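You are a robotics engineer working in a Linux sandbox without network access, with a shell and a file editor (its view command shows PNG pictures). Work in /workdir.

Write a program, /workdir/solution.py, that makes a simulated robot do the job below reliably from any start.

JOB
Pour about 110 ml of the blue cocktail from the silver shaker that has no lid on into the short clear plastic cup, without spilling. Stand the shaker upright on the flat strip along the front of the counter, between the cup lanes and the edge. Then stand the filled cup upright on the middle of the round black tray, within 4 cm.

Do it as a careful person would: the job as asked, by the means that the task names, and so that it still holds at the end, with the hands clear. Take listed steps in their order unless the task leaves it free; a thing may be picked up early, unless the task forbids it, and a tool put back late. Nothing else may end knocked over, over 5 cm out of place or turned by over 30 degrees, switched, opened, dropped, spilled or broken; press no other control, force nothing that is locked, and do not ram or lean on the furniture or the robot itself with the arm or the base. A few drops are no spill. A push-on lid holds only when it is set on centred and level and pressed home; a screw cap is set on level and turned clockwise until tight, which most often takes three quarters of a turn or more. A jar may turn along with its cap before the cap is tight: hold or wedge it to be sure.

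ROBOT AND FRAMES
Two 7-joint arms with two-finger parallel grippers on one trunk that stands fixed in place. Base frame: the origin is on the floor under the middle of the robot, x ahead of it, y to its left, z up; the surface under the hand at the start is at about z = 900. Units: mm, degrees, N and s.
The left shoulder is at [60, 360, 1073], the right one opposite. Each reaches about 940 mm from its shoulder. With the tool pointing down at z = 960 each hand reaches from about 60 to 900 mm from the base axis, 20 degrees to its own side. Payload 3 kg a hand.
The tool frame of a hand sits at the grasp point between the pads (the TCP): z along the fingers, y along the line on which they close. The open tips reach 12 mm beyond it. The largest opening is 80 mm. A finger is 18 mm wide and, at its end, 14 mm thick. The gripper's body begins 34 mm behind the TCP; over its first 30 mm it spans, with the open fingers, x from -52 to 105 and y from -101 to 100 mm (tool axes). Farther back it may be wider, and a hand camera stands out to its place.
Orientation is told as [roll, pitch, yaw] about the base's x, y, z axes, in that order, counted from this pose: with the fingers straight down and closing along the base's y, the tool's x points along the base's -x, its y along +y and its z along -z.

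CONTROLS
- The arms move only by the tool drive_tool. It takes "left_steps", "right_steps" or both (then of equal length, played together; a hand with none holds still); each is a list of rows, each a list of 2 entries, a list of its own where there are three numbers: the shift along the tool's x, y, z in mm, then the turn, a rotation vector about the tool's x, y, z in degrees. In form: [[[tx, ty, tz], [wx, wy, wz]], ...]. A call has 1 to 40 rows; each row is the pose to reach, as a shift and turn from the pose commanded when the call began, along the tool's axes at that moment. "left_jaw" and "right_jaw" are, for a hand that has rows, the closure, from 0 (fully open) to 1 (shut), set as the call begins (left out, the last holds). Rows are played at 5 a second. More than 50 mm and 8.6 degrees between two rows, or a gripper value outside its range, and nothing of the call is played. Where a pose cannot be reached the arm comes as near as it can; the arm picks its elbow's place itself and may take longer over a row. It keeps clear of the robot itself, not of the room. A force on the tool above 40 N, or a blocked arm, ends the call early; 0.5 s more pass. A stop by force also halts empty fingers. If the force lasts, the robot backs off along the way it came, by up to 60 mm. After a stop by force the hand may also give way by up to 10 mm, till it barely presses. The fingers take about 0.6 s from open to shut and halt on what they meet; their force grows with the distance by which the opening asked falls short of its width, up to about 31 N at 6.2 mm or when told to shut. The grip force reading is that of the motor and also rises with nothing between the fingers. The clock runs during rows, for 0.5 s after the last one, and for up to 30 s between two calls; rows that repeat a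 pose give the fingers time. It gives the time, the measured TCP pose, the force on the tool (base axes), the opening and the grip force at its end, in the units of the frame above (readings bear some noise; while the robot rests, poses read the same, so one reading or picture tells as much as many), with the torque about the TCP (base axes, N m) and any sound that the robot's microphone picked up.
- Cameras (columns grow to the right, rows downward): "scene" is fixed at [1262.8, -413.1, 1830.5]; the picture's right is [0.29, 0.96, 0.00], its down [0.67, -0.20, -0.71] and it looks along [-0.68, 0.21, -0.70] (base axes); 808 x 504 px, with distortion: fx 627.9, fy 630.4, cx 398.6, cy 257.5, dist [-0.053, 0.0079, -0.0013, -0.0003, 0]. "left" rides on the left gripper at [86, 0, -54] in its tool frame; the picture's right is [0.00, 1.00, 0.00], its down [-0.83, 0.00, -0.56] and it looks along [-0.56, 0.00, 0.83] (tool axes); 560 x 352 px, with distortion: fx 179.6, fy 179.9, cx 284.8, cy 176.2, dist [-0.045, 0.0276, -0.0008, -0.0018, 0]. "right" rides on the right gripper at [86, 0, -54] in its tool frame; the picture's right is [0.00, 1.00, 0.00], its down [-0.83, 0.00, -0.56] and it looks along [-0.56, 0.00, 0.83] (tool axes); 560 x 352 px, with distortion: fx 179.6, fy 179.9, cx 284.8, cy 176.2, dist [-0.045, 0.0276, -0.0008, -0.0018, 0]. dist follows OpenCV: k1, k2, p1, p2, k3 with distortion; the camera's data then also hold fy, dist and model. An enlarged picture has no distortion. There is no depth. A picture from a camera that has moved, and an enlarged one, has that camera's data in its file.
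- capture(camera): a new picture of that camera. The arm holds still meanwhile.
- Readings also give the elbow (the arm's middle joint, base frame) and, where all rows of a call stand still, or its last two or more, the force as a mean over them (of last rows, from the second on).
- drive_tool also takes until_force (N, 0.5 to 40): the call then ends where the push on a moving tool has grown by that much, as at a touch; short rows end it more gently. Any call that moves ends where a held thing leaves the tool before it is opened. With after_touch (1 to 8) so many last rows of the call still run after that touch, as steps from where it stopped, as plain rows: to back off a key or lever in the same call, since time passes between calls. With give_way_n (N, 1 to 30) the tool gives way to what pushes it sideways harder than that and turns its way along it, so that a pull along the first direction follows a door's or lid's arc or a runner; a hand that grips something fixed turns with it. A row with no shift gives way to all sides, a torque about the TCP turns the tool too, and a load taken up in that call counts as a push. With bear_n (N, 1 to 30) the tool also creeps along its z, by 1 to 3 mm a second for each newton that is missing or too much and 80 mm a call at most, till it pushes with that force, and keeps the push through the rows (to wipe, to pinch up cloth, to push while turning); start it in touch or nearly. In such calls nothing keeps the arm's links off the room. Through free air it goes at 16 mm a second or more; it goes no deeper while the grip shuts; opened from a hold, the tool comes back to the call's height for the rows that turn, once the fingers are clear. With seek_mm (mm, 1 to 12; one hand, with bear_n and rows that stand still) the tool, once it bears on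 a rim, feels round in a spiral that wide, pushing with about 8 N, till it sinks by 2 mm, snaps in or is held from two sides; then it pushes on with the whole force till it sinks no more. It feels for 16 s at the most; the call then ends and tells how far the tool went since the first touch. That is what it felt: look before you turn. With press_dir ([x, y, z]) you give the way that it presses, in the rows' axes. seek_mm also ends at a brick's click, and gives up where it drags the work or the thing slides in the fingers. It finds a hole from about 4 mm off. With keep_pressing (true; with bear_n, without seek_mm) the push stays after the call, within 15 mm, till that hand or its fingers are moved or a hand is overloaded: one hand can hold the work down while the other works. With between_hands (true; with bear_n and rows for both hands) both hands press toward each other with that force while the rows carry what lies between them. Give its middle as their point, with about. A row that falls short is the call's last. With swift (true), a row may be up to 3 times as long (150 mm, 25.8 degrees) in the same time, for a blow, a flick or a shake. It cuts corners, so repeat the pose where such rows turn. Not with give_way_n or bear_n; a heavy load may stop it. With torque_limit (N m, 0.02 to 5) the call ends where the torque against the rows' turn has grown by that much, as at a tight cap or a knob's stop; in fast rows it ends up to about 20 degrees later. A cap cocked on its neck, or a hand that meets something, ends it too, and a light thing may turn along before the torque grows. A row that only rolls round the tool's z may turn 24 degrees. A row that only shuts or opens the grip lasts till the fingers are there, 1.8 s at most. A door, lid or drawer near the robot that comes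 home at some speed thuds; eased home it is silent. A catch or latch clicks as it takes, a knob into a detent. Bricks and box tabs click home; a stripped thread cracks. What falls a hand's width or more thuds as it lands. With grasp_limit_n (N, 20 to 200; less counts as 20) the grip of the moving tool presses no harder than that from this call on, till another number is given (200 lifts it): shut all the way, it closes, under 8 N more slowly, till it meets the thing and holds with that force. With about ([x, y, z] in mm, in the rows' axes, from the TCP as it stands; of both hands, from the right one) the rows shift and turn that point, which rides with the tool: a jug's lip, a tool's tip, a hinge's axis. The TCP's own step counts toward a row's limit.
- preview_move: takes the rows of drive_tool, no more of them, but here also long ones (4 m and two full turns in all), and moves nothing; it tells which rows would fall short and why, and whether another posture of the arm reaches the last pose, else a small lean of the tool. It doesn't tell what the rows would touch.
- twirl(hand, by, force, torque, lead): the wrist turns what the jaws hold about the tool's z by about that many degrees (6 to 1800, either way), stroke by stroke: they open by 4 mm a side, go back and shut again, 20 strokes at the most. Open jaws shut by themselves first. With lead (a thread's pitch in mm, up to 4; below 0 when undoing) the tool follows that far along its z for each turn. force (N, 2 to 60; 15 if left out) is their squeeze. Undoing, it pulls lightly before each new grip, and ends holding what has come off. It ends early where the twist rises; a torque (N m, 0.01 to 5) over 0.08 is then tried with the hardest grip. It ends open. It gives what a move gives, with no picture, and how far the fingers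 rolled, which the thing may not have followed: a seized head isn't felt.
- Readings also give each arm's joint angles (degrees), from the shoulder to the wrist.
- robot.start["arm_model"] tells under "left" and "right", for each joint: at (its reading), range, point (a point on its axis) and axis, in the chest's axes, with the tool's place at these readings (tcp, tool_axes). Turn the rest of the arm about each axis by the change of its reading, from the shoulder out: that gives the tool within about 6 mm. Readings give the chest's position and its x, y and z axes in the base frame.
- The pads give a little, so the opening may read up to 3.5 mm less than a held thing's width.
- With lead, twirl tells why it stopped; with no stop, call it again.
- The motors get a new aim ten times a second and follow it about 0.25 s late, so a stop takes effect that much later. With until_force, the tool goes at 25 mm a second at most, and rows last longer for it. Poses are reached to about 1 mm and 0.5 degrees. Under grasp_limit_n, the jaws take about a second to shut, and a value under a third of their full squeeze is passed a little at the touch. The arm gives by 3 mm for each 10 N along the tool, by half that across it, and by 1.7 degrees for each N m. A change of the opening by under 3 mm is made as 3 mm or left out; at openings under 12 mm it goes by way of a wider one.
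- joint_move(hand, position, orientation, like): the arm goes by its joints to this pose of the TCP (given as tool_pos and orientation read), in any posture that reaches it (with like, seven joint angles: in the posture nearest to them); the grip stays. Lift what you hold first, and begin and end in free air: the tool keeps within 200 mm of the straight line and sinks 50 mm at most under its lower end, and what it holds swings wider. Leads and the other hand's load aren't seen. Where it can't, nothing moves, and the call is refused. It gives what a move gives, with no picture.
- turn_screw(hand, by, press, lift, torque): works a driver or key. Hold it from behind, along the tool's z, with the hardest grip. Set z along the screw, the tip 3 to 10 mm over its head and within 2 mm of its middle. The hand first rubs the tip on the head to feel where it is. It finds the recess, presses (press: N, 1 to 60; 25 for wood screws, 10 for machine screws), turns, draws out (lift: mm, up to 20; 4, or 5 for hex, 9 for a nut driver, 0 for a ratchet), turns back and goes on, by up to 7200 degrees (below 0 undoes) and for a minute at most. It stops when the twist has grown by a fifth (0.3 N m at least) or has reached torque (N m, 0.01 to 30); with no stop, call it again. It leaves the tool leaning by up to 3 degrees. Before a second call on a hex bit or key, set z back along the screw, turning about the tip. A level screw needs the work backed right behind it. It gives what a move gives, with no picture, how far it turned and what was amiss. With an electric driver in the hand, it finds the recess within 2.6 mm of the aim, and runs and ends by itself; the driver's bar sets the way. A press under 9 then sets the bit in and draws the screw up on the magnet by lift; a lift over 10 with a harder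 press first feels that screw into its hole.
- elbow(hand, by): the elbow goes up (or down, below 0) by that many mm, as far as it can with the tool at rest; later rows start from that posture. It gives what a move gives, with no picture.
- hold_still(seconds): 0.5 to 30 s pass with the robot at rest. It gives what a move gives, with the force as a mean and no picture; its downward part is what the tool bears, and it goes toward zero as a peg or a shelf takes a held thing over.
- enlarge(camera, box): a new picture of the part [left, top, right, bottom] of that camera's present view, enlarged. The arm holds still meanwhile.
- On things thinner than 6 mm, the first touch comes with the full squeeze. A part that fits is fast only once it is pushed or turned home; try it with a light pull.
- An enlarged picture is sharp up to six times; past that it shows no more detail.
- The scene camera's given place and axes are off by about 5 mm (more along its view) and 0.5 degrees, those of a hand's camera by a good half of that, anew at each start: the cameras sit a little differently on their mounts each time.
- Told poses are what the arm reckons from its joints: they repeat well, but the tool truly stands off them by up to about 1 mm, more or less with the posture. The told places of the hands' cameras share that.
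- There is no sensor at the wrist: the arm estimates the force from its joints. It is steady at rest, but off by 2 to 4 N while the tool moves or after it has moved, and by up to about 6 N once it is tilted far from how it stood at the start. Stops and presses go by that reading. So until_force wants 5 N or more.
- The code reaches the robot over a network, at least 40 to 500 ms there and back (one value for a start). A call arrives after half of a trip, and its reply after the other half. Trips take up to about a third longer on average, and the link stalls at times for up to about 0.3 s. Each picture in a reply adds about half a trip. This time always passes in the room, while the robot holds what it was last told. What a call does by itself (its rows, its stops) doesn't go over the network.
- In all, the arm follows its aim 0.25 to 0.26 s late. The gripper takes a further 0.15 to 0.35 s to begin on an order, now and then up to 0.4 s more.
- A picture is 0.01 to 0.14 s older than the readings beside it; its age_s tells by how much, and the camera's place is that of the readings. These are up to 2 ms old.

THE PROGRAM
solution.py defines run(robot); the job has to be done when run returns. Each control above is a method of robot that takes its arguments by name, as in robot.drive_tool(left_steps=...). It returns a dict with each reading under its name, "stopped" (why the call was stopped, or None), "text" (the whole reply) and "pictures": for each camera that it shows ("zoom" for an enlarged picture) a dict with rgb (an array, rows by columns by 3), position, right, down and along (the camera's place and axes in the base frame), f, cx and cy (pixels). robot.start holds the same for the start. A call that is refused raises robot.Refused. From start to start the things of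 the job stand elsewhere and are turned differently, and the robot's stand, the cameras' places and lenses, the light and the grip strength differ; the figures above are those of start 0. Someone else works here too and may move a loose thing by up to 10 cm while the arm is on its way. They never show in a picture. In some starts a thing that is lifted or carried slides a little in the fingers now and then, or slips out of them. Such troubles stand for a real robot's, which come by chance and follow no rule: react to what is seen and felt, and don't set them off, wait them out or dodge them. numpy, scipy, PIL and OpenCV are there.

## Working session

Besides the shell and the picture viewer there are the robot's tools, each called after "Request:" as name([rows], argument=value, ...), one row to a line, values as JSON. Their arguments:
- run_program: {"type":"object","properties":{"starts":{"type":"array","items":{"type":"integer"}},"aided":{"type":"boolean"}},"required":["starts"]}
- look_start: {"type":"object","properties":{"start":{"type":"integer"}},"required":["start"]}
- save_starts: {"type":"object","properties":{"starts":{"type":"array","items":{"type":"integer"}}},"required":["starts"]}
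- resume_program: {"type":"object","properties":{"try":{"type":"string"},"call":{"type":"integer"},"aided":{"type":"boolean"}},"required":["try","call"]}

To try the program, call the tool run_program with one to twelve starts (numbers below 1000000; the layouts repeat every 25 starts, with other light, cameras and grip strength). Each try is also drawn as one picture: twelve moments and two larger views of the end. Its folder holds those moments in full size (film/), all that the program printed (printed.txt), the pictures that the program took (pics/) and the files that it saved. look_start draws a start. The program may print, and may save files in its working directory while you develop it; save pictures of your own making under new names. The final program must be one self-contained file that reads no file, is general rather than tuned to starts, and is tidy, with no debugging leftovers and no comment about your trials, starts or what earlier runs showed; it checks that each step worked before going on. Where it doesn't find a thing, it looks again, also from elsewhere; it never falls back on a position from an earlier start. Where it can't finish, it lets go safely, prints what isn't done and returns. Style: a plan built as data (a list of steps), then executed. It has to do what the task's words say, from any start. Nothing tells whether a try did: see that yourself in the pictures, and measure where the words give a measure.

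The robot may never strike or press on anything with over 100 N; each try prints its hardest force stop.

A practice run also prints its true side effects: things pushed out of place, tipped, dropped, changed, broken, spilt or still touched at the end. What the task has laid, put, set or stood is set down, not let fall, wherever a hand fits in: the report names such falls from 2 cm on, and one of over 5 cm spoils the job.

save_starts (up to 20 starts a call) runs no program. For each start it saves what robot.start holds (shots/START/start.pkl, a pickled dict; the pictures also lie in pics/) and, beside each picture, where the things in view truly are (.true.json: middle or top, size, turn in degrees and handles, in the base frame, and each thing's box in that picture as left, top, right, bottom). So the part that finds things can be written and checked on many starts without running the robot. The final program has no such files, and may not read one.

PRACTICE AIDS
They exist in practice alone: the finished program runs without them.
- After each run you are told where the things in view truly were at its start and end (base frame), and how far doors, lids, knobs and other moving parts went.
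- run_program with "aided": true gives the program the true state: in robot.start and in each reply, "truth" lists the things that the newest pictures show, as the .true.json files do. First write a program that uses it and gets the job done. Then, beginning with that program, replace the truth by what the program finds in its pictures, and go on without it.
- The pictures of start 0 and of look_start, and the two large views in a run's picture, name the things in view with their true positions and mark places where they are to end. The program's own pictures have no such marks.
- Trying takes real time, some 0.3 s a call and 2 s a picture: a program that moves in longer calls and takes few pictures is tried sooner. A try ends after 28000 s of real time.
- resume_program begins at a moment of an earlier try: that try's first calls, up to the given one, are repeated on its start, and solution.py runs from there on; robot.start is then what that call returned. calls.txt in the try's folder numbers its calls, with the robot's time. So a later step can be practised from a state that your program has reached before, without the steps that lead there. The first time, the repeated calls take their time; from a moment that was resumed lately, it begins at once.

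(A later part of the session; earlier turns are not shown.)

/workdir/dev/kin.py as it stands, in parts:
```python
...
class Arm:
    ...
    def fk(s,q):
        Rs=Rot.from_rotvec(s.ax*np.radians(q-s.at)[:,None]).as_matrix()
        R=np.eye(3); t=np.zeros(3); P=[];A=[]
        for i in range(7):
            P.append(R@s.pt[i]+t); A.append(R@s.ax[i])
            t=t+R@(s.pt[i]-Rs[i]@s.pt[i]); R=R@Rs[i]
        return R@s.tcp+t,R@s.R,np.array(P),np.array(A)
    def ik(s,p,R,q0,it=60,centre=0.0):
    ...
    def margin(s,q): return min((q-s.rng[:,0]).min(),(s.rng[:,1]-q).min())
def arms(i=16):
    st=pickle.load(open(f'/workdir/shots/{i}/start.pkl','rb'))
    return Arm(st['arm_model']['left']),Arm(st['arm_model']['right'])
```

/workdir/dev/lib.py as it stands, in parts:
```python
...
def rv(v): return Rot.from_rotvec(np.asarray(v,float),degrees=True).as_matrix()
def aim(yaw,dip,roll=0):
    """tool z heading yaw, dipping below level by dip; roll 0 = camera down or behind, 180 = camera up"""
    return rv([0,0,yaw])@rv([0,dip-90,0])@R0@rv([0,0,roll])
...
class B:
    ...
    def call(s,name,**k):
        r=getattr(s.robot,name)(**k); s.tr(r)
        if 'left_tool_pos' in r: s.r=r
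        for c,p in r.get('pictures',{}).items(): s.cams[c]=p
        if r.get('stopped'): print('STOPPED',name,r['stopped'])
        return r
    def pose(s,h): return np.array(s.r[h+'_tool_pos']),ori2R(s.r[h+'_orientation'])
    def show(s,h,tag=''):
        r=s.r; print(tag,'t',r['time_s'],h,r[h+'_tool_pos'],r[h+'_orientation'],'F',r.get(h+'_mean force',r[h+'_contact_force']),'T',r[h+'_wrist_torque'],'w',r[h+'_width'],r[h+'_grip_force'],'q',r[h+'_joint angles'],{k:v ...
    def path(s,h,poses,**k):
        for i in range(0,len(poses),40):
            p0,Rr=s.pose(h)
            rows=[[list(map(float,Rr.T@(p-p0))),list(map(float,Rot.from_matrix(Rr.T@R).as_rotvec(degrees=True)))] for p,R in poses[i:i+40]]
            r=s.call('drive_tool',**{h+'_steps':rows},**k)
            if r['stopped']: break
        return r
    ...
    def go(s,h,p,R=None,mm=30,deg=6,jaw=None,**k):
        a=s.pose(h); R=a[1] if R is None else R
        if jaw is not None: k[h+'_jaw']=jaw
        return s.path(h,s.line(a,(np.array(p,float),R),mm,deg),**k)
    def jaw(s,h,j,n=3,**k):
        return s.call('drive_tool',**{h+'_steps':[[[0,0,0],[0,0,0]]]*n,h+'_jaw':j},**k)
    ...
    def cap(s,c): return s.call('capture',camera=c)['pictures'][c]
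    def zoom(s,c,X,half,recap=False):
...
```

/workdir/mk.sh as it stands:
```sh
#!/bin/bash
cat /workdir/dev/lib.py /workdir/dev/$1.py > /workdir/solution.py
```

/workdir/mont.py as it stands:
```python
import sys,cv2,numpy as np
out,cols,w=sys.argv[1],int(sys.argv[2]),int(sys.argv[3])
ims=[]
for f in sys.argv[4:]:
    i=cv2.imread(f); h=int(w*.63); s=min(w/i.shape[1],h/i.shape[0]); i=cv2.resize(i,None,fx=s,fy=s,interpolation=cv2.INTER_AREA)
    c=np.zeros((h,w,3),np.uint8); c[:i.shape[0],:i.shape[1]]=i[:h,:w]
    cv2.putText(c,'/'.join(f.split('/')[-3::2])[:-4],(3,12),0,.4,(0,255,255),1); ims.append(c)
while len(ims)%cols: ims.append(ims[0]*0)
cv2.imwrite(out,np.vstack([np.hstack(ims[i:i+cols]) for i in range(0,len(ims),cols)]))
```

View /workdir/pics/a.png

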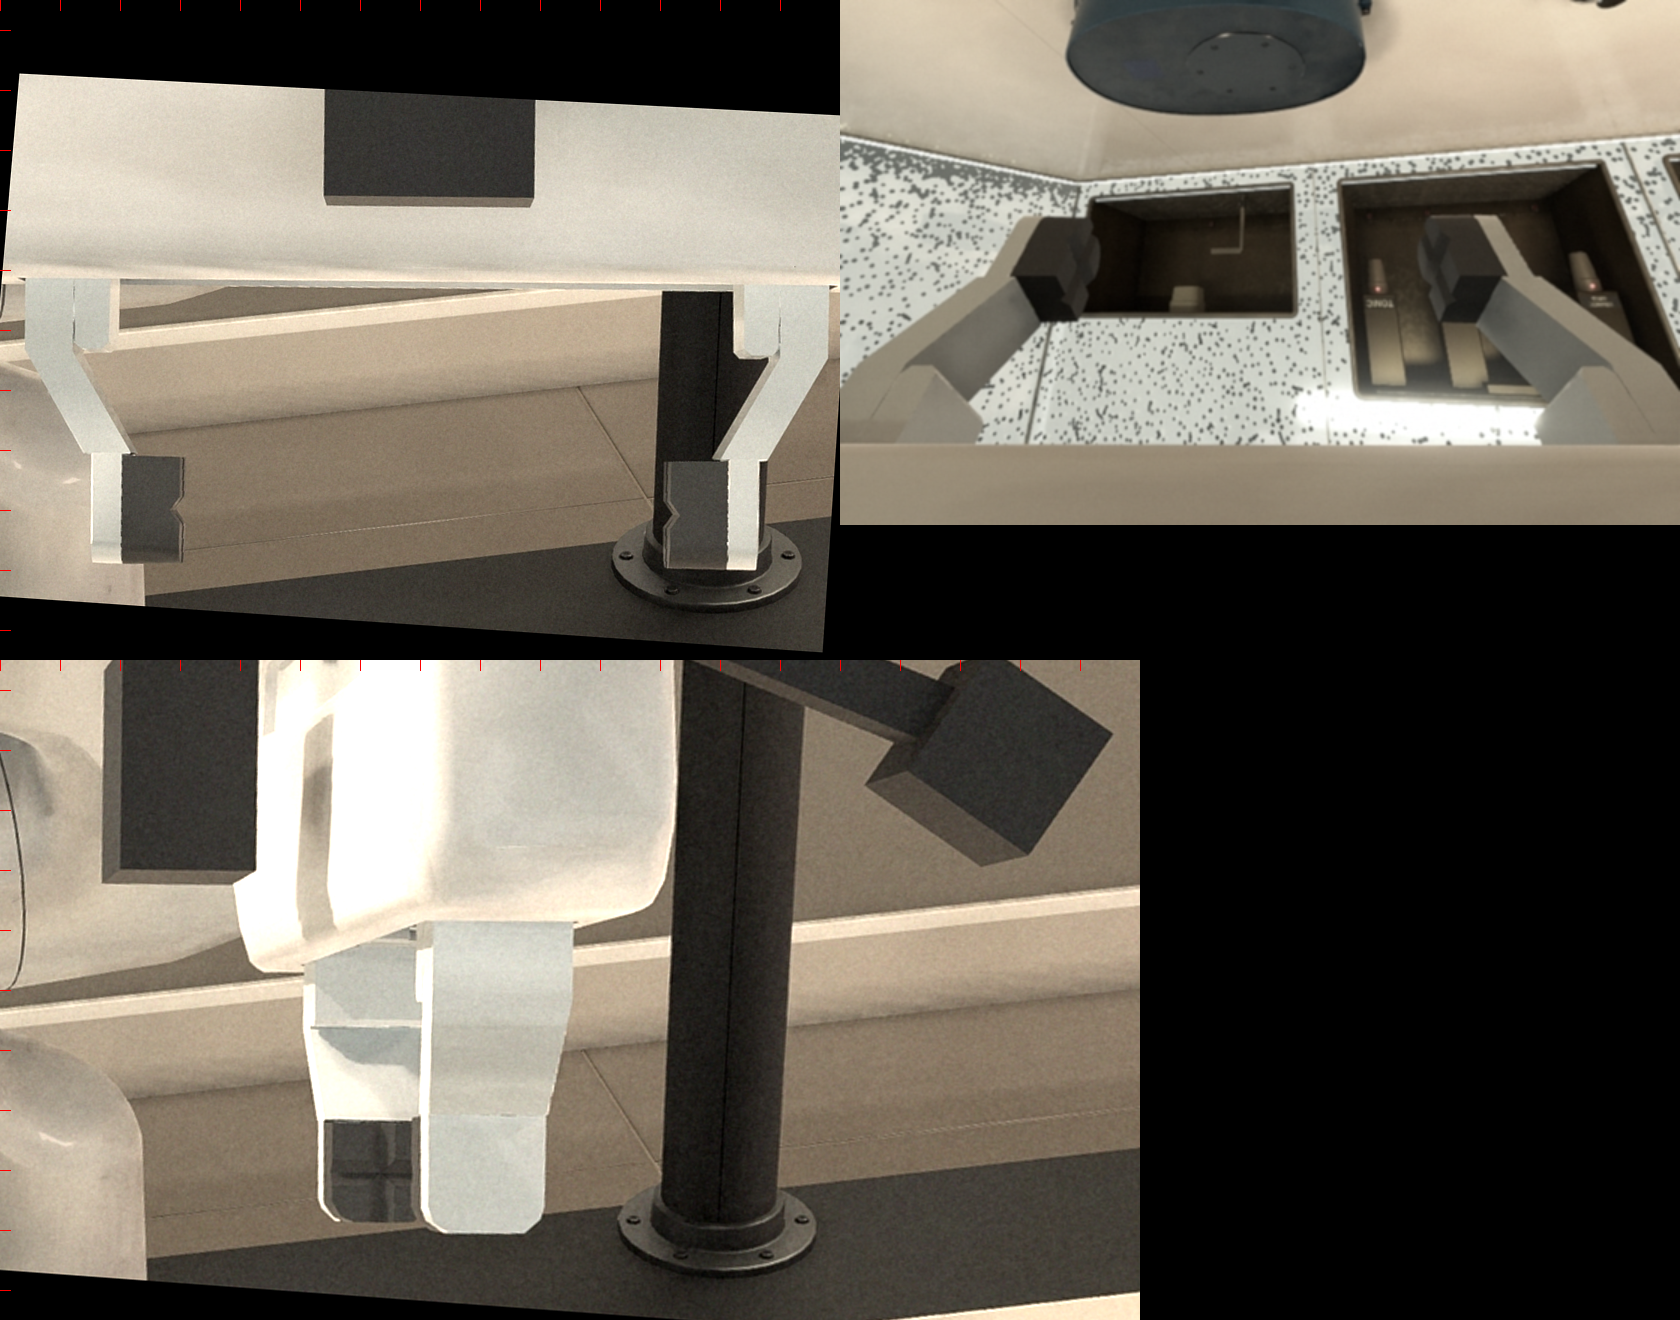

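```bash
cd /workdir; cat > dev/e3.py <<'E'
def run(robot):
    b=B(robot)
    cup=np.array(b.T['plastic cup']['centre']); sh=np.array(b.T['cocktail shaker']['centre'])
    R=aim(20,70); h=np.array([np.cos(np.radians(20)),np.sin(np.radians(20)),0])
    g=np.array([cup[0],cup[1],948.])
    b.go('right',g-70*h+[0,0,80],R); b.show('right')
    b.go('right',g-70*h,R); b.go('right',g-70*h,R); b.show('right'); b.cap('right')
    b.go('right',g,R,mm=6); b.show('right'); b.cap('right'); print(b.T['plastic cup'])
    b.jaw('right',1,8,grasp_limit_n=20); b.show('right')
    b.zoom('scene',g,50); print(b.T['plastic cup'])
    b.go('right',g+[0,0,30],R,mm=6); b.show('right')
    b.zoom('scene',g+[0,0,20],50); print(b.T['plastic cup']); b.cap('right')
    b.go('right',g,R,mm=6); b.jaw('right',0,5)
    b.go('right',g-70*h,R,mm=6); b.cap('right');print(b.T['plastic cup'])
    b.go('right',[600,-350,1200],aim(0,90))
    R=aim(-85,0,180); h=R[:,2]; g=np.array([sh[0],sh[1],962.])-6*h
    b.go('left',g-20*h+[0,0,260],aim(-85,40,180)); b.show('left'); b.cap('left'); b.zoom('left',[sh[0],sh[1],1065],60)
    b.go('left',g-80*h+[0,0,150],R); b.show('left'); b.cap('left')
    b.go('left',g-80*h,R,mm=15); b.go('left',g-80*h,R); b.show('left'); b.cap('left')
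    b.go('left',g-30*h,R,mm=10); b.go('left',g-30*h,R); b.show('left'); b.cap('left'); print(b.T['cocktail shaker'])
    b.go('left',g,R,mm=3); b.show('left');b.zoom('scene',g+[0,60,30],80); print(b.T['cocktail shaker'])
    b.jaw('left',1,6,grasp_limit_n=200); b.show('left')
    b.go('left',g+[0,0,30],R,mm=6); b.call('hold_still',seconds=2); b.show('left'); b.zoom('scene',g+[0,60,30],80);print(b.T['cocktail shaker']); b.cap('left')
E
./mk.sh e3
```

```text
(no output)
```

Request:
run_program(starts=[16], aided=true)

```text
start 16: the program ran to its end; ended at 59 s after 34 calls; force stops 0; side effects: shaker is still touched; picture: runs/006_start16/film.png
truly, at the start (base frame, mm): cocktail shaker middle [360.0, 8.0, 983.0], turned -72.0 degrees; plastic cup middle [833.0, -74.0, 933.0], turned -90.0 degrees; counter front strip top [310.0, 300.0, 900.0], turned -90.0 degrees; round tray middle [412.0, -413.0, 912.0], turned -64.0 degrees; fourth cup carrier middle [820.0, 160.0, 886.0], slid to 0.0 (shut 0.0, open 319.0); third cup carrier middle [819.0, 391.0, 886.0], slid to 0.0 (shut 0.0, open 318.0); sixth cup carrier middle [875.0, -305.0, 886.0], slid to 0.0 (shut 0.0, open 377.0)
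truly, at the end (base frame, mm): cocktail shaker middle [361.0, 8.0, 1009.0], turned -72.0 degrees; plastic cup middle [833.0, -73.0, 933.0], turned -89.0 degrees; counter front strip top [310.0, 300.0, 900.0], turned -90.0 degrees; round tray middle [412.0, -413.0, 912.0], turned -64.0 degrees; sixth cup carrier middle [875.0, -305.0, 886.0], slid to 0.0 (shut 0.0, open 377.0)
truly, parts that move: fourth cup carrier slides from 0 (shut) to 319 (open) mm: 0 at the start, 0 to 0 on the way, 0 at the end; third cup carrier slides from 0 (shut) to 318 (open) mm: 0 at the start, 0 to 0 on the way, 0 at the end; sixth cup carrier slides from 0 (shut) to 377 (open) mm: 0 at the start, 0 to 0 on the way, 0 at the end; fifth cup carrier slides from 0 (shut) to 335 (open) mm: 0 at the start, 0 to 0 on the way, 0 at the end
03, -0.13, -0.02] w 80.0 0.0 q [15.8, 49.3, 6.8, 68.5, -7.5, 42.6, 4.3] {}
{'name': 'plastic cup', 'centre': [833.0, -74.0, 933.0], 'size': [82.0, 80.0, 75.0], 'yaw': -90.0, 'tilt': 0, 'foot_top_z': [895.0, 970.0]}
 t 13.3 right [833.4, -74.2, 948.0] [0.0, -19.9, 19.6] F [-2.22, 1.06, -0.09] T [-0.13, -0.23, 0.03] w 72.8 16.7 q [15.8, 49.3, 6.8, 68.5, -7.5, 42.7, 4.4] {}
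{'name': 'plastic cup', 'centre': [833.0, -73.0, 933.0], 'size': [82.0, 80.0, 75.0], 'yaw': -90.0, 'tilt': 0, 'foot_top_z': [895.0, 970.0]}
 t 16.1 right [833.1, -73.6, 977.1] [0.0, -19.9, 20.1] F [-2.6, -0.9, -0.8] T [0.19, -0.31, -0.12] w 72.8 17.6 q [15.6, 47.4, 7.2, 67.5, -7.2, 45.6, 3.6] {}
{'name': 'plastic cup', 'centre': [833.0, -73.0, 962.0], 'size': [82.0, 80.0, 75.0], 'yaw': -89.0, 'tilt': 0, 'foot_top_z': [925.0, 1000.0]}
{'name': 'plastic cup', 'centre': [833.0, -73.0, 933.0], 'size': [82.0, 80.0, 75.0], 'yaw': -89.0, 'tilt': 0, 'foot_top_z': [895.0, 970.0]}
 t 34.1 left [357.3, 33.9, 1222.4] [0.0, 50.2, 95.2] F [1.2, -1.9, 0.0] T [0.05, 0.02, -0.01] w 80.0 0.0 q [13.4, -41.8, 18.5, 144.7, 64.2, 58.5, 98.1] {}
 t 37.6 left [352.5, 93.6, 1112.2] [-5.0, 89.9, 89.8] F [1.5, -2.5, -0.2] T [-0.26, -0.16, -0.08] w 80.0 0.0 q [20.7, -34.7, -3.4, 168.0, 104.7, 72.2, 44.0] {}
 t 42.3 left [352.6, 93.4, 962.4] [-134.5, 90.0, -39.3] F [0.9, -1.9, 0.0] T [-0.12, -0.2, -0.11] w 80.0 0.2 q [20.2, -2.1, -6.2, 165.7, 108.4, 84.6, 15.3] {}
 t 45.9 left [357.1, 43.5, 961.1] [-130.1, 90.0, -35.5] F [1.7, -2.3, -0.2] T [-0.3, -0.07, -0.22] w 80.0 0.0 q [24.8, 0.9, -1.2, 161.8, 117.1, 82.0, 15.3] {}
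{'name': 'cocktail shaker', 'centre': [360.0, 8.0, 983.0], 'size': [84.0, 82.0, 165.0], 'yaw': -72.0, 'tilt': 0, 'foot_top_z': [900.0, 1065.0]}
 t 49.4 left [359.1, 14.3, 962.2] [-126.6, 90.0, -31.5] F [2.3, -3.1, 0.1] T [-0.18, -0.08, -0.29] w 80.0 0.1 q [27.3, 2.3, 1.5, 159.4, 122.5, 79.9, 15.2] {}
{'name': 'cocktail shaker', 'centre': [360.0, 8.0, 983.0], 'size': [84.0, 82.0, 165.0], 'yaw': -72.0, 'tilt': 0, 'foot_top_z': [900.0, 1065.0]}
 t 52.5 left [359.1, 14.3, 962.2] [-139.7, 90.0, -44.6] F [1.98, -3.18, 0.29] T [-0.23, -0.1, -0.26] w 77.7 39.1 q [27.3, 2.3, 1.5, 159.4, 122.5, 80.0, 15.2] {}
 t 57.3 left [359.7, 14.2, 992.1] [-110.3, 90.0, -15.2] F [1.43, -2.98, -3.31] T [-0.15, -0.1, -0.25] w 78.3 38.7 q [27.5, -4.0, 2.0, 160.5, 122.4, 77.0, 19.6] {}
{'name': 'cocktail shaker', 'centre': [361.0, 8.0, 1009.0], 'size': [84.0, 82.0, 165.0], 'yaw': -72.0, 'tilt': 4, 'foot_top_z': [924.0, 1094.0]}
```

```bash
cd /workdir; python3 mont.py pics/a.png 3 560 $(ls runs/006_start16/pics/*.png | grep -v 000_)
```

```text
(no output)
```

View /workdir/pics/a.png

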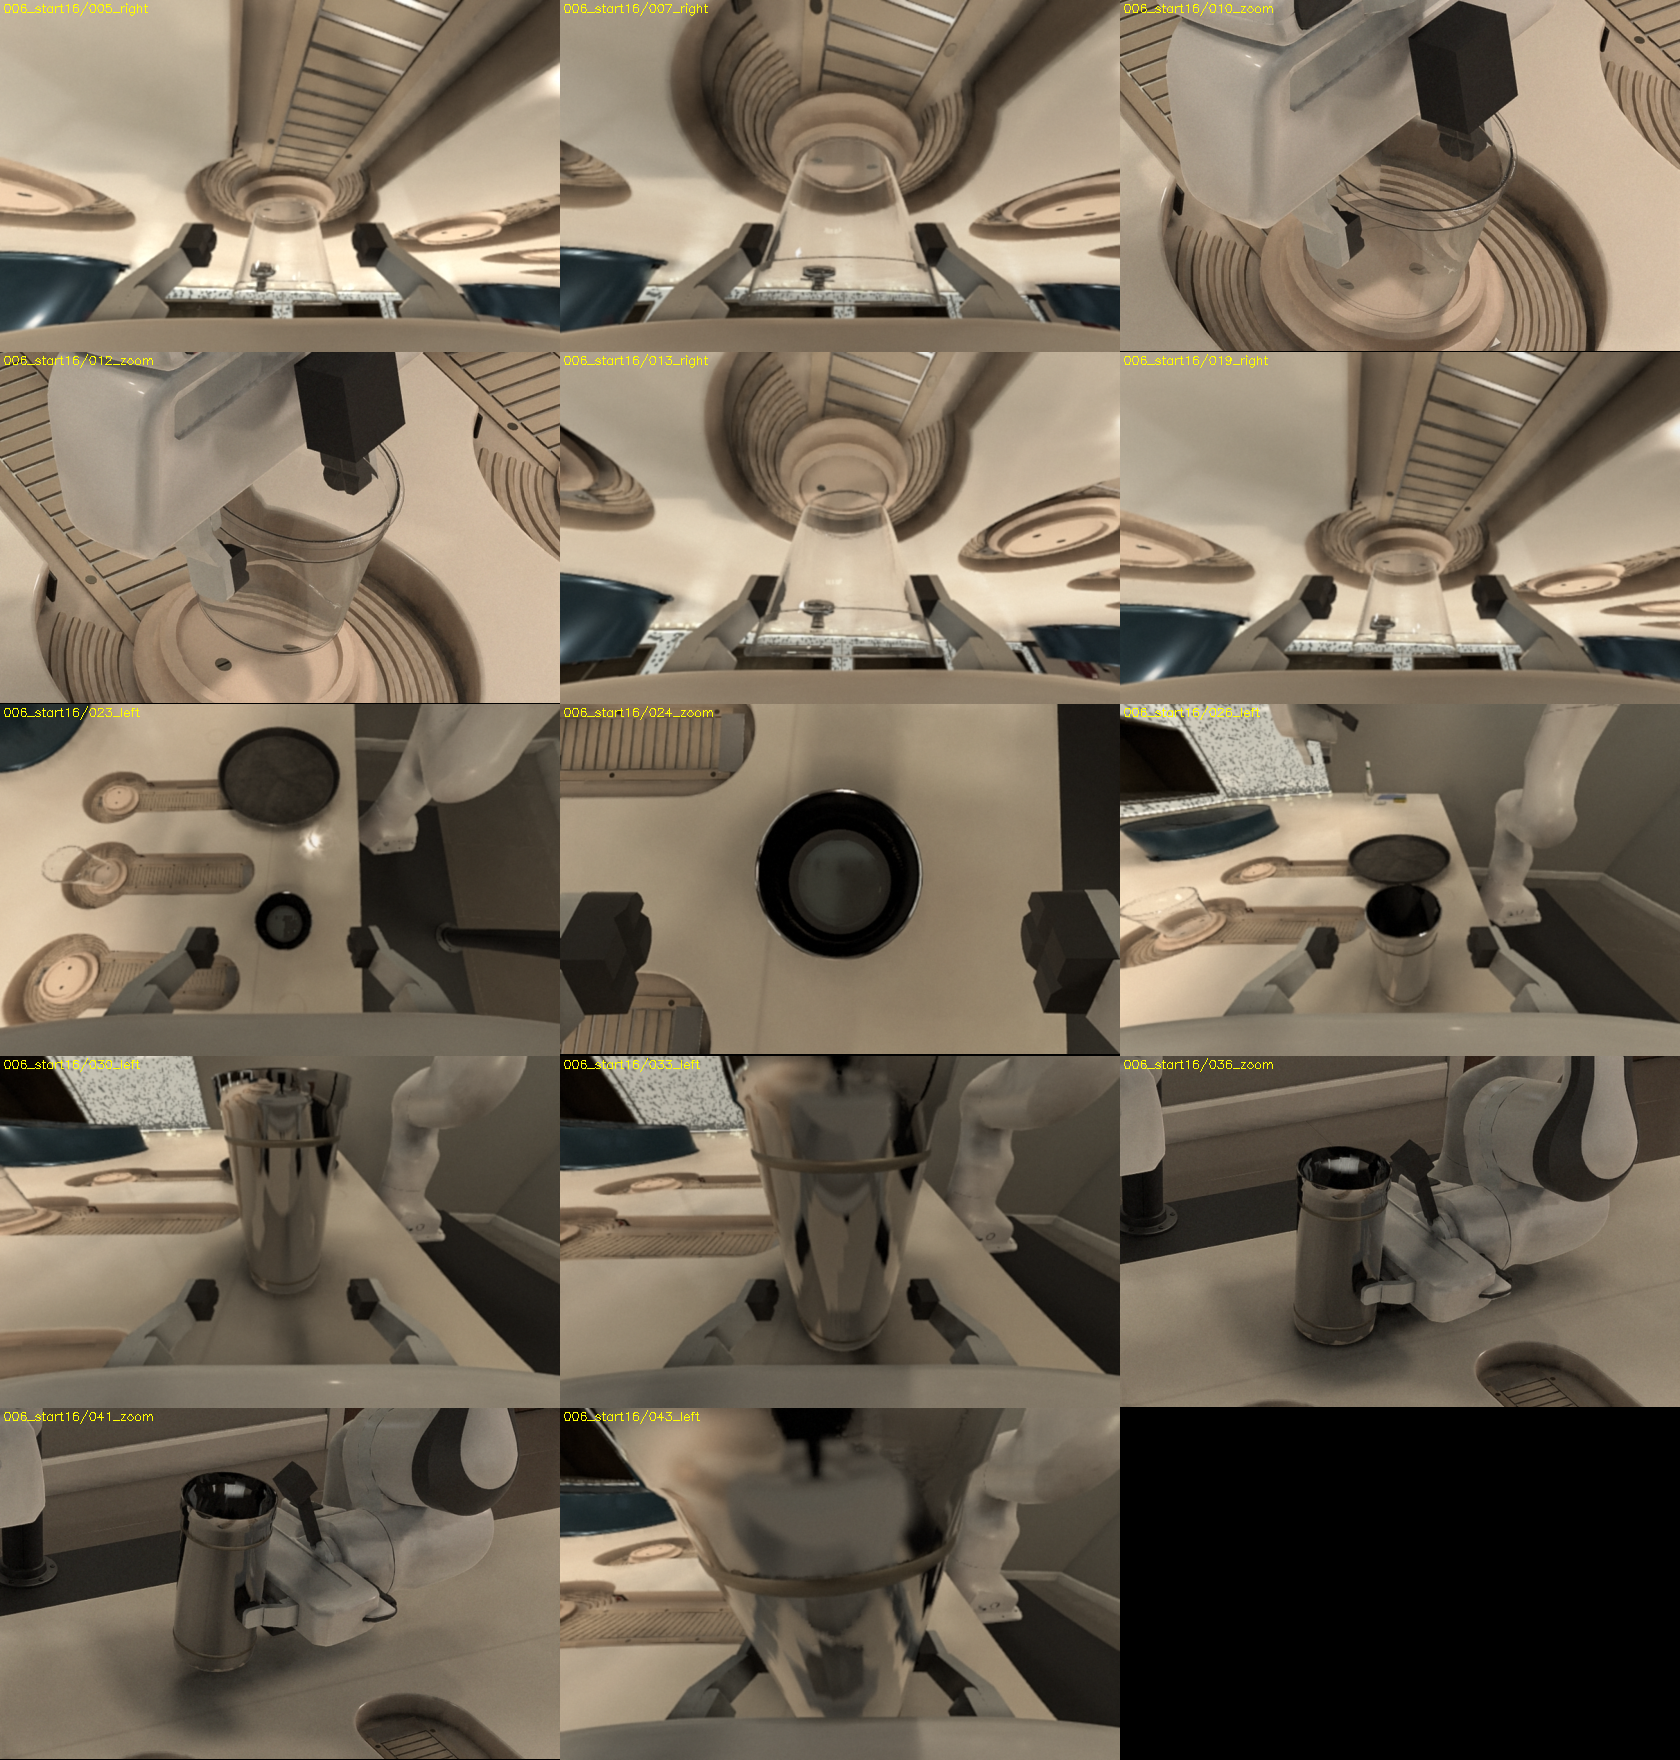

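```bash
cd /workdir; cat > dev/k2.py <<'E'
from kin import *
L,Rr=arms()
def pour_pose(cup,phi,al,th,lipz=995,back=12):
    u=np.array([np.cos(np.radians(phi)),np.sin(np.radians(phi)),0])
    S=rv([0,0,phi])@rv([0,th,0]); R=S@aim(al,0,180)
    lip=np.array([cup[0],cup[1],lipz])-back*u
    ax=lip-S@np.array([42,0,103.])
    return ax-6*R[:,2],R
body=np.array([[x,y,z] for x in(-22,22) for y in(-102,102) for z in(-34,-100)]+[[-52,y,z] for y in(-18,18) for z in(-47,-90)]+[[105,y,-60] for y in(-15,15)])
for cup in [(833,-24),(883,-124)]:
  for phi in (-20,-45,-70,-90,-110):
    for al in (-45,0,30,45,60,90):
        q=np.array([27.5,-4,2,160,122,77,19.6]); 
        p0,R0_=L.fk(q)[:2]
        p1,R1=pour_pose(cup,phi,al,55,1030)
        w=Rot.from_matrix(R0_.T@R1).as_rotvec(degrees=True)
        for t in np.linspace(0,1,8)[1:]: q,e=L.ik(p0+(p1-p0)*t,R0_@rv(w*t),q,it=20,centre=.3)
        ms=[];es=[];lo=[];qs=[]
        for th in (60,70,80,90):
            p,R=pour_pose(cup,phi,al,th); q,e=L.ik(p,R,q,it=30,centre=.3); ms.append(L.margin(q)); es.append(e); lo.append((p+body@R.T)[:,2].min()); qs.append(q)
        if max(es)<2: print(cup,phi,al,'margin %.0f low %.0f'%(min(ms),min(lo)),qs[0].round(),qs[-1].round())
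E
cd dev; python3 k2.py; cd ..
cat > dev/e4.py <<'E'
def run(robot):
    b=B(robot)
    b.go('right',[600,-400,1250],aim(0,90))
    sh=np.array(b.T['cocktail shaker']['centre'])
    R=aim(-85,0,180); h=R[:,2]; g=np.array([sh[0],sh[1],962.])-6*h
    b.go('left',g-20*h+[0,0,260],aim(-85,40,180))
    b.go('left',g-80*h+[0,0,150],R)
    def st():
        b.cap('left'); t=b.T['cocktail shaker']; print('   ',t['centre'],t['yaw'],t['tilt']); return np.array(t['centre'])
    for yaw,d,z in [(-85,6,962),(-91.5,6,962),(-98,6,962),(-104.5,6,962),(-85,4,958),(-85,9,975)]:
        R=aim(yaw,0,180); h=R[:,2]; g=np.array([sh[0],sh[1],z])-d*h
        b.go('left',g-30*h,R,mm=15); b.go('left',g-30*h,R); b.go('left',g,R,mm=4)
        print(yaw,d,z,'yaw rel',(yaw-b.T['cocktail shaker']['yaw'])%(360/14)); st()
        b.jaw('left',1,7,grasp_limit_n=20); w1=b.r['left_width'],b.r['left_grip_force']
        b.jaw('left',1,4,grasp_limit_n=200); w2=b.r['left_width'],b.r['left_grip_force']
        st()
        b.go('left',g+[0,0,15],R,mm=3); print('   ',w1,w2,b.r['left_width']); st()
        b.call('hold_still',seconds=5); st()
        b.go('left',g+[0,0,1],R,mm=3,until_force=6); b.jaw('left',0,5); b.go('left',g-30*h,R,mm=5); sh=st()
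E
./mk.sh e4
```

```text
(833, -24) -70 30 margin 11 low 955 [ 62.  45. -47.  94.  75.  21.  90.] [ 73.  71. -84.  79.  61.  59. 108.]
(833, -24) -90 30 margin 32 low 955 [ 36.  42. -23.  84.  64.  29.  72.] [ 62.  60. -67.  74.  56.  49.  87.]
(833, -24) -90 45 margin 38 low 931 [ 34.  42. -13.  85.  83.   8.  52.] [ 68.  60. -66.  85.  63.  27.  81.]
(833, -24) -90 60 margin 27 low 910 [ 59.  56. -49.  81. 137.  12.  26.] [ 68.  61. -60.  86.  77.   6.  68.]
(833, -24) -110 30 margin 44 low 955 [ 24.  54. -17.  60.  58.  49.  62.] [ 43.  55. -43.  61.  45.  47.  70.]
(833, -24) -110 45 margin 50 low 931 [23. 48. -8. 72. 72. 28. 46.] [ 45.  49. -36.  75.  54.  23.  58.]
(833, -24) -110 60 margin 35 low 910 [ 18.  48.   4.  72. 102.  13.  12.] [ 37.  47. -17.  74.  80.   2.  23.]
(883, -124) -90 45 margin 15 low 931 [ 46.  64. -35.  59.  71.  18.  86.] [ 55.  75. -70.  49.  55.  41. 104.]
(883, -124) -90 60 margin 16 low 910 [ 49.  70. -37.  55.  81.   1.  81.] [ 61.  80. -73.  59.  61.  21. 103.]
(883, -124) -110 60 margin 23 low 910 [28. 76. -8. 32. 62. 14. 65.] [ 38.  73. -35.  38.  46.  16.  77.]
```

Request:
run_program(starts=[16,0], aided=true)

```text
start 16: the program ran to its end; ended at 169 s after 93 calls; force stops 0; side effects: none; picture: runs/007_start16/film.png
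truly, at the start (base frame, mm): cocktail shaker middle [360.0, 8.0, 983.0], turned -72.0 degrees; plastic cup middle [833.0, -74.0, 933.0], turned -90.0 degrees; counter front strip top [310.0, 300.0, 900.0], turned -90.0 degrees; round tray middle [412.0, -413.0, 912.0], turned -64.0 degrees; fourth cup carrier middle [820.0, 160.0, 886.0], slid to 0.0 (shut 0.0, open 319.0); third cup carrier middle [819.0, 391.0, 886.0], slid to 0.0 (shut 0.0, open 318.0); sixth cup carrier middle [875.0, -305.0, 886.0], slid to 0.0 (shut 0.0, open 377.0)
truly, at the end (base frame, mm): cocktail shaker middle [360.0, 10.0, 983.0], turned -66.0 degrees; plastic cup middle [833.0, -74.0, 933.0], turned -90.0 degrees; counter front strip top [310.0, 300.0, 900.0], turned -90.0 degrees; round tray middle [412.0, -413.0, 912.0], turned -64.0 degrees
truly, parts that move: fourth cup carrier slides from 0 (shut) to 319 (open) mm: 0 at the start, 0 to 0 on the way, 0 at the end; third cup carrier slides from 0 (shut) to 318 (open) mm: 0 at the start, 0 to 0 on the way, 0 at the end; sixth cup carrier slides from 0 (shut) to 377 (open) mm: 0 at the start, 0 to 0 on the way, 0 at the end
-85 6 962 yaw rel 12.714285714285715
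    [360.0, 8.0, 983.0] -72.0 0
    [360.0, 8.0, 983.0] -72.0 0
    (77.7, 19.9) (77.4, 38.4) 77.4
    [361.0, 8.0, 998.0] -72.0 0
    [361.0, 8.0, 998.0] -72.0 0
    [360.0, 9.0, 983.0] -67.0 0
-91.5 6 962 yaw rel 1.2142857142857153
    [360.0, 9.0, 983.0] -67.0 0
    [360.0, 9.0, 983.0] -67.0 0
    (76.0, 19.4) (76.0, 38.4) 76.0
    [360.0, 10.0, 997.0] -67.0 0
    [360.0, 10.0, 997.0] -67.0 0
    [360.0, 10.0, 983.0] -67.0 0
-98 6 962 yaw rel 20.42857142857143
    [360.0, 10.0, 983.0] -67.0 0
    [360.0, 10.0, 983.0] -67.0 0
    (77.1, 19.6) (76.8, 38.1) 76.8
    [360.0, 9.0, 998.0] -67.0 0
    [360.0, 9.0, 998.0] -67.0 0
    [360.0, 10.0, 983.0] -67.0 0
-104.5 6 962 yaw rel 13.92857142857143
    [360.0, 10.0, 983.0] -67.0 0
    [360.0, 10.0, 983.0] -67.0 0
    (77.7, 19.5) (77.4, 38.2) 77.4
    [360.0, 11.0, 998.0] -66.0 0
    [360.0, 11.0, 998.0] -66.0 0
    [360.0, 10.0, 983.0] -66.0 0
-85 4 958 yaw rel 6.714285714285715
    [360.0, 10.0, 983.0] -66.0 0
    [360.0, 10.0, 983.0] -66.0 0
    (77.1, 19.3) (77.1, 37.8) 77.1
    [360.0, 10.0, 997.0] -66.0 0
    [360.0, 10.0, 996.0] -66.0 0
    [360.0, 9.0, 983.0] -67.0 0
-85 9 975 yaw rel 7.714285714285715
    [360.0, 9.0, 983.0] -67.0 0
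    [360.0, 10.0, 983.0] -67.0 0
    (78.3, 19.5) (78.0, 37.9) 78.0
    [360.0, 10.0, 997.0] -67.0 0
    [360.0, 10.0, 997.0] -67.0 0
    [360.0, 10.0, 983.0] -66.0 0

start 0: the program ran to its end; ended at 157 s after 93 calls; force stops 0; side effects: none; picture: runs/007_start0/film.png
truly, at the start (base frame, mm): cocktail shaker middle [402.0, 38.0, 983.0], turned 32.0 degrees; plastic cup middle [833.0, -24.0, 933.0], turned -90.0 degrees; counter front strip top [310.0, 350.0, 900.0], turned -90.0 degrees; round tray middle [425.0, -402.0, 912.0], turned 134.0 degrees; fourth cup carrier middle [820.0, 210.0, 886.0], slid to 0.0 (shut 0.0, open 319.0)
truly, at the end (base frame, mm): cocktail shaker middle [401.0, 35.0, 983.0], turned 32.0 degrees; plastic cup middle [833.0, -24.0, 933.0], turned -90.0 degrees; round tray middle [425.0, -402.0, 912.0], turned 134.0 degrees
truly, parts that move: fourth cup carrier slides from 0 (shut) to 319 (open) mm: 0 at the start, 0 to 0 on the way, 0 at the end; fifth cup carrier slides from 0 (shut) to 335 (open) mm: 0 at the start, 0 to 0 on the way, 0 at the end
-85 6 962 yaw rel 11.571428571428577
    [402.0, 38.0, 983.0] 32.0 0
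    [402.0, 38.0, 983.0] 32.0 0
    (78.0, 19.2) (77.7, 30.7) 77.7
    [402.0, 37.0, 997.0] 32.0 0
    [402.0, 37.0, 997.0] 32.0 0
    [402.0, 38.0, 983.0] 31.0 0
-91.5 6 962 yaw rel 6.0714285714285765
    [402.0, 38.0, 983.0] 31.0 0
    [401.0, 38.0, 983.0] 31.0 0
    (77.2, 19.1) (77.0, 30.6) 77.0
    [402.0, 37.0, 998.0] 31.0 0
    [402.0, 37.0, 998.0] 31.0 0
    [401.0, 37.0, 983.0] 31.0 0
-98 6 962 yaw rel 25.285714285714292
    [401.0, 37.0, 983.0] 31.0 0
    [401.0, 37.0, 983.0] 32.0 0
    (76.2, 18.5) (76.2, 30.8) 76.2
    [401.0, 38.0, 997.0] 31.0 1
    [401.0, 38.0, 997.0] 31.0 1
    [400.0, 37.0, 983.0] 31.0 0
-104.5 6 962 yaw rel 18.785714285714292
    [400.0, 37.0, 983.0] 31.0 0
    [400.0, 37.0, 983.0] 31.0 0
    (77.5, 19.3) (77.2, 30.7) 77.2
    [400.0, 38.0, 998.0] 31.0 0
    [400.0, 38.0, 998.0] 31.0 0
    [401.0, 37.0, 983.0] 32.0 0
-85 4 958 yaw rel 11.571428571428577
    [401.0, 37.0, 983.0] 32.0 0
    [401.0, 37.0, 983.0] 32.0 0
    (77.5, 19.5) (77.5, 30.3) 77.5
    [401.0, 36.0, 998.0] 32.0 0
    [401.0, 36.0, 998.0] 32.0 0
    [401.0, 37.0, 983.0] 32.0 0
-85 9 975 yaw rel 11.571428571428577
    [401.0, 37.0, 983.0] 32.0 0
    [401.0, 37.0, 983.0] 32.0 0
    (78.5, 18.4) (78.5, 30.0) 78.5
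    [401.0, 36.0, 998.0] 32.0 0
    [401.0, 36.0, 998.0] 32.0 0
    [401.0, 35.0, 983.0] 32.0 0
```

```bash
cd /workdir; cat >> dev/lib.py <<'E'
def hv(a): return np.array([np.cos(np.radians(a)),np.sin(np.radians(a)),0])
def pour_pose(cup,phi,al,th,lipz=995,back=12):
    S=rv([0,0,phi])@rv([0,th,0]); R=S@aim(al,0,180)
    lip=np.array([cup[0],cup[1],lipz])-back*hv(phi)
    return lip-S@np.array([42,0,103.])-6*R[:,2],R
CAM=np.array([86,0,-54.])
E
cat > dev/e5.py <<'E'
def run(robot):
    b=B(robot)
    cup=np.array(b.T['plastic cup']['centre']); sh=np.array(b.T['cocktail shaker']['centre'])
    R=aim(45,50); c=np.array([cup[0],cup[1],985])-220*hv(45)
    b.go('right',c-R@CAM+[0,0,60],R); b.go('right',c-R@CAM,R); b.show('right'); b.cap('right')
    R=aim(-85,0,180); h=R[:,2]; g=np.array([sh[0],sh[1],962.])-6*h
    b.go('left',g-20*h+[0,0,260],aim(-85,40,180)); b.zoom('left',[sh[0],sh[1],1065],40)
    b.go('left',g-80*h+[0,0,150],R)
    b.go('left',g-30*h,R,mm=15); b.go('left',g-30*h,R); b.go('left',g,R,mm=4)
    b.jaw('left',1,7); b.go('left',g+[0,0,15],R,mm=3); b.cap('left'); b.show('left')
    def st():
        t=b.T['cocktail shaker']; p,R=b.pose('left'); print('   ',R.T@(np.array(t['centre'])-p),t['tilt'],b.r['left_width'])
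    st()
    p,R=pour_pose(cup,-95,45,0,1090,70)
    b.go('left',p,R,mm=20,deg=4); b.show('left'); b.cap('left'); st()
    b.path('left',[pour_pose(cup,-95,45,th,1090-(th/60)*85,70-58*min(1,th/50)) for th in np.arange(3,61,3)]); b.show('left'); b.cap('left'); st(); b.cap('right'); b.cap('scene')
    for th in np.arange(62,84,1.):
        p,R=pour_pose(cup,-95,45,th,max(993,1005-(th-60)))
        b.path('left',[(p,R)]*8); b.zoom('right',[cup[0],cup[1],975],70); print(th,end=' '); b.show('left'); st()
    b.path('left',[pour_pose(cup,-95,45,th,1005) for th in np.arange(80,59,-3)]); b.zoom('right',[cup[0],cup[1],945],45)
E
./mk.sh e5
```

```text
(no output)
```

Request:
run_program(starts=[16], aided=true)

```text
start 16: the program ran to its end; ended at 109 s after 64 calls; force stops 0; side effects: shaker tipped; shaker is still touched; picture: runs/008_start16/film.png
truly, at the start (base frame, mm): cocktail shaker middle [360.0, 8.0, 983.0], turned -72.0 degrees; plastic cup middle [833.0, -74.0, 933.0], turned -90.0 degrees; counter front strip top [310.0, 300.0, 900.0], turned -90.0 degrees; round tray middle [412.0, -413.0, 912.0], turned -64.0 degrees; fourth cup carrier middle [820.0, 160.0, 886.0], slid to 0.0 (shut 0.0, open 319.0); third cup carrier middle [819.0, 391.0, 886.0], slid to 0.0 (shut 0.0, open 318.0); sixth cup carrier middle [875.0, -305.0, 886.0], slid to 0.0 (shut 0.0, open 377.0)
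truly, at the end (base frame, mm): cocktail shaker middle [842.0, 37.0, 1001.0], turned -22.0 degrees; plastic cup middle [833.0, -74.0, 933.0], turned -90.0 degrees; round tray middle [412.0, -413.0, 912.0], turned -64.0 degrees; fourth cup carrier middle [820.0, 160.0, 886.0], slid to 0.0 (shut 0.0, open 319.0); fifth cup carrier middle [834.0, -73.0, 886.0], slid to 0.0 (shut 0.0, open 335.0); sixth cup carrier middle [875.0, -305.0, 886.0], slid to 0.0 (shut 0.0, open 377.0); third cup carrier middle [819.0, 391.0, 886.0], slid to 0.0 (shut 0.0, open 318.0); shaker lid middle [1248.0, 0.0, 922.0], turned -90.0 degrees
truly, parts that move: fourth cup carrier slides from 0 (shut) to 319 (open) mm: 0 at the start, 0 to 0 on the way, 0 at the end; third cup carrier slides from 0 (shut) to 318 (open) mm: 0 at the start, 0 to 0 on the way, 0 at the end; sixth cup carrier slides from 0 (shut) to 377 (open) mm: 0 at the start, 0 to 0 on the way, 0 at the end; fifth cup carrier slides from 0 (shut) to 335 (open) mm: 0 at the start, 0 to 0 on the way, 0 at the end
] F [1.37, -1.5, -2.9] T [0.09, 0.35, 0.04] w 78.0 39.0 q [49.6, 49.4, -34.1, 79.6, 66.8, 15.8, 71.0] {}
    [13.23 -0.56  4.6 ] 72 78.0
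72.0  t 71.3 left [840.1, 50.0, 1004.6] [-45.2, 18.0, 84.6] F [1.17, -0.8, -2.63] T [0.04, 0.36, 0.01] w 78.0 39.0 q [49.8, 49.6, -34.4, 79.5, 66.2, 15.7, 70.8] {}
    [13.52 -0.19  4.33] 73 78.0
73.0  t 74.4 left [839.3, 49.8, 1007.1] [-45.0, 17.0, 85.2] F [2.03, -0.33, -3.33] T [-0.02, 0.35, -0.01] w 78.0 39.4 q [51.1, 49.9, -36.2, 79.8, 64.3, 16.2, 73.2] {}
    [12.32  0.04  3.95] 74 78.0
74.0  t 77.5 left [839.7, 50.0, 1009.4] [-44.8, 15.9, 85.3] F [2.24, -0.07, -3.53] T [-0.01, 0.35, -0.05] w 78.0 38.7 q [51.9, 50.2, -37.6, 79.7, 62.8, 16.9, 74.7] {}
    [13.4  -0.19  4.69] 75 78.0
75.0  t 80.5 left [839.1, 49.2, 1011.1] [-45.0, 14.9, 84.7] F [2.52, 0.19, -3.63] T [-0.03, 0.32, -0.09] w 78.0 39.2 q [52.2, 50.2, -37.9, 79.8, 62.1, 16.8, 74.4] {}
    [12.51  0.23  4.63] 76 78.0
76.0  t 83.7 left [839.5, 48.7, 1012.8] [-45.1, 14.2, 85.0] F [1.75, 0.27, -3.3] T [0.0, 0.32, -0.1] w 78.0 38.7 q [52.9, 50.6, -39.0, 79.7, 61.1, 17.0, 75.9] {}
    [13.07 -0.4   4.8 ] 77 78.0
77.0  t 86.8 left [839.9, 48.9, 1015.0] [-44.9, 13.1, 85.0] F [2.02, -0.52, -3.29] T [0.06, 0.3, -0.08] w 78.0 39.5 q [53.6, 51.0, -40.3, 79.6, 59.6, 17.7, 77.2] {}
    [13.31 -0.15  4.53] 78 78.0
78.0  t 89.8 left [839.4, 48.1, 1017.1] [-45.3, 11.8, 85.0] F [1.72, 0.53, -2.28] T [0.0, 0.32, -0.14] w 78.0 38.7 q [54.5, 51.3, -41.4, 79.8, 58.5, 17.6, 78.0] {}
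    [12.53 -0.69  4.57] 79 78.0
79.0  t 93.0 left [838.9, 48.5, 1018.2] [-44.9, 11.1, 85.0] F [1.86, 0.33, -2.06] T [0.02, 0.34, -0.15] w 78.0 39.0 q [55.0, 51.3, -42.3, 79.9, 57.6, 18.3, 78.8] {}
    [12.98 -0.37  4.26] 80 78.0
80.0  t 96.1 left [839.5, 46.7, 1020.7] [-44.7, 10.0, 85.1] F [2.1, 0.78, -1.91] T [-0.07, 0.41, -0.15] w 78.0 39.0 q [55.7, 51.9, -43.6, 79.4, 56.2, 19.2, 80.3] {}
    [13.11 -0.48  4.72] 81 78.0
81.0  t 99.2 left [839.5, 46.8, 1022.9] [-45.0, 9.1, 85.0] F [1.94, 1.14, -1.16] T [-0.07, 0.39, -0.16] w 78.0 39.0 q [56.2, 52.1, -44.5, 79.5, 55.3, 19.2, 80.8] {}
    [13.22 -0.47  4.75] 82 78.0
82.0  t 102.3 left [839.0, 46.9, 1024.6] [-45.3, 7.8, 84.9] F [2.0, 0.93, -1.0] T [-0.09, 0.38, -0.16] w 78.0 38.8 q [57.0, 52.4, -45.4, 79.7, 54.4, 19.0, 81.3] {}
    [13.32  0.17  4.71] 83 78.0
83.0  t 105.4 left [839.0, 45.8, 1026.1] [-44.9, 7.2, 85.0] F [1.89, 0.84, -1.1] T [-0.08, 0.42, -0.12] w 78.0 39.1 q [57.4, 52.7, -46.3, 79.4, 53.5, 19.9, 82.3] {}
    [13.33 -0.29  4.23] 84 78.0
```

```bash
cd /workdir; head -12 runs/008_start16/printed.txt | cut -c1-200; F=($(ls runs/008_start16/pics/*.png | grep -v 000_)); echo ${#F[@]}; python3 mont.py pics/a.png 4 440 ${F[0]} ${F[@]:4:3} ${F[@]:14:16}
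```

```text
 t 4.6 right [748.4, -157.6, 998.8] [0.4, -40.0, 45.0] F [-1.6, -2.9, 0.5] T [0.29, -0.13, 0.09] w 80.0 0.1 q [0.8, 23.9, 17.3, 108.7, 44.0, 18.0, -69.2] {}
 t 24.0 left [360.0, 14.0, 977.8] [44.1, 90.0, 139.0] F [0.6, -2.1, -5.0] T [-0.38, -0.18, -0.12] w 77.4 38.6 q [27.0, -1.0, 2.0, 159.8, 122.0, 78.3, 17.9] {}
    [20.2  -0.48  6.06] 0 77.4
 t 30.4 left [839.2, 42.4, 986.0] [57.7, 90.0, -172.5] F [0.7, -2.1, -3.2] T [-0.23, 0.11, -0.06] w 78.0 39.0 q [20.8, 46.1, -4.6, 82.5, 135.7, 50.2, 36.0] {}
    [14.    0.03  4.4 ] 1 78.0
 t 36.0 left [839.3, 50.1, 994.1] [-45.3, 30.1, 85.0] F [0.5, 0.6, -4.0] T [-0.16, -0.01, -0.13] w 78.0 39.1 q [42.4, 47.3, -24.0, 78.4, 82.2, 15.1, 57.9] {}
    [13.12  0.21  4.19] 61 78.0
62.0  t 40.3 left [839.5, 50.4, 995.7] [-44.9, 28.2, 85.2] F [1.3, 0.21, -3.33] T [-0.11, 0.2, -0.04] w 78.0 39.1 q [43.6, 47.6, -25.8, 78.6, 78.9, 15.3, 61.0] {}
    [13.14 -0.23  4.89] 63 78.0
63.0  t 43.3 left [839.8, 50.7, 996.4] [-44.9, 26.9, 84.8] F [0.74, 0.33, -3.84] T [-0.13, 0.16, -0.05] w 78.0 38.9 q [44.2, 47.8, -26.6, 78.7, 77.3, 15.6, 61.8] {}
    [13.17  0.23  5.09] 64 78.0
64.0  t 46.5 left [839.1, 50.5, 997.4] [-45.2, 26.0, 85.2] F [1.51, 0.25, -4.16] T [-0.13, 0.18, -0.09] w 78.0 38.8 q [45.0, 47.9, -27.4, 78.9, 76.2, 14.9, 63.0] {}
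30
```

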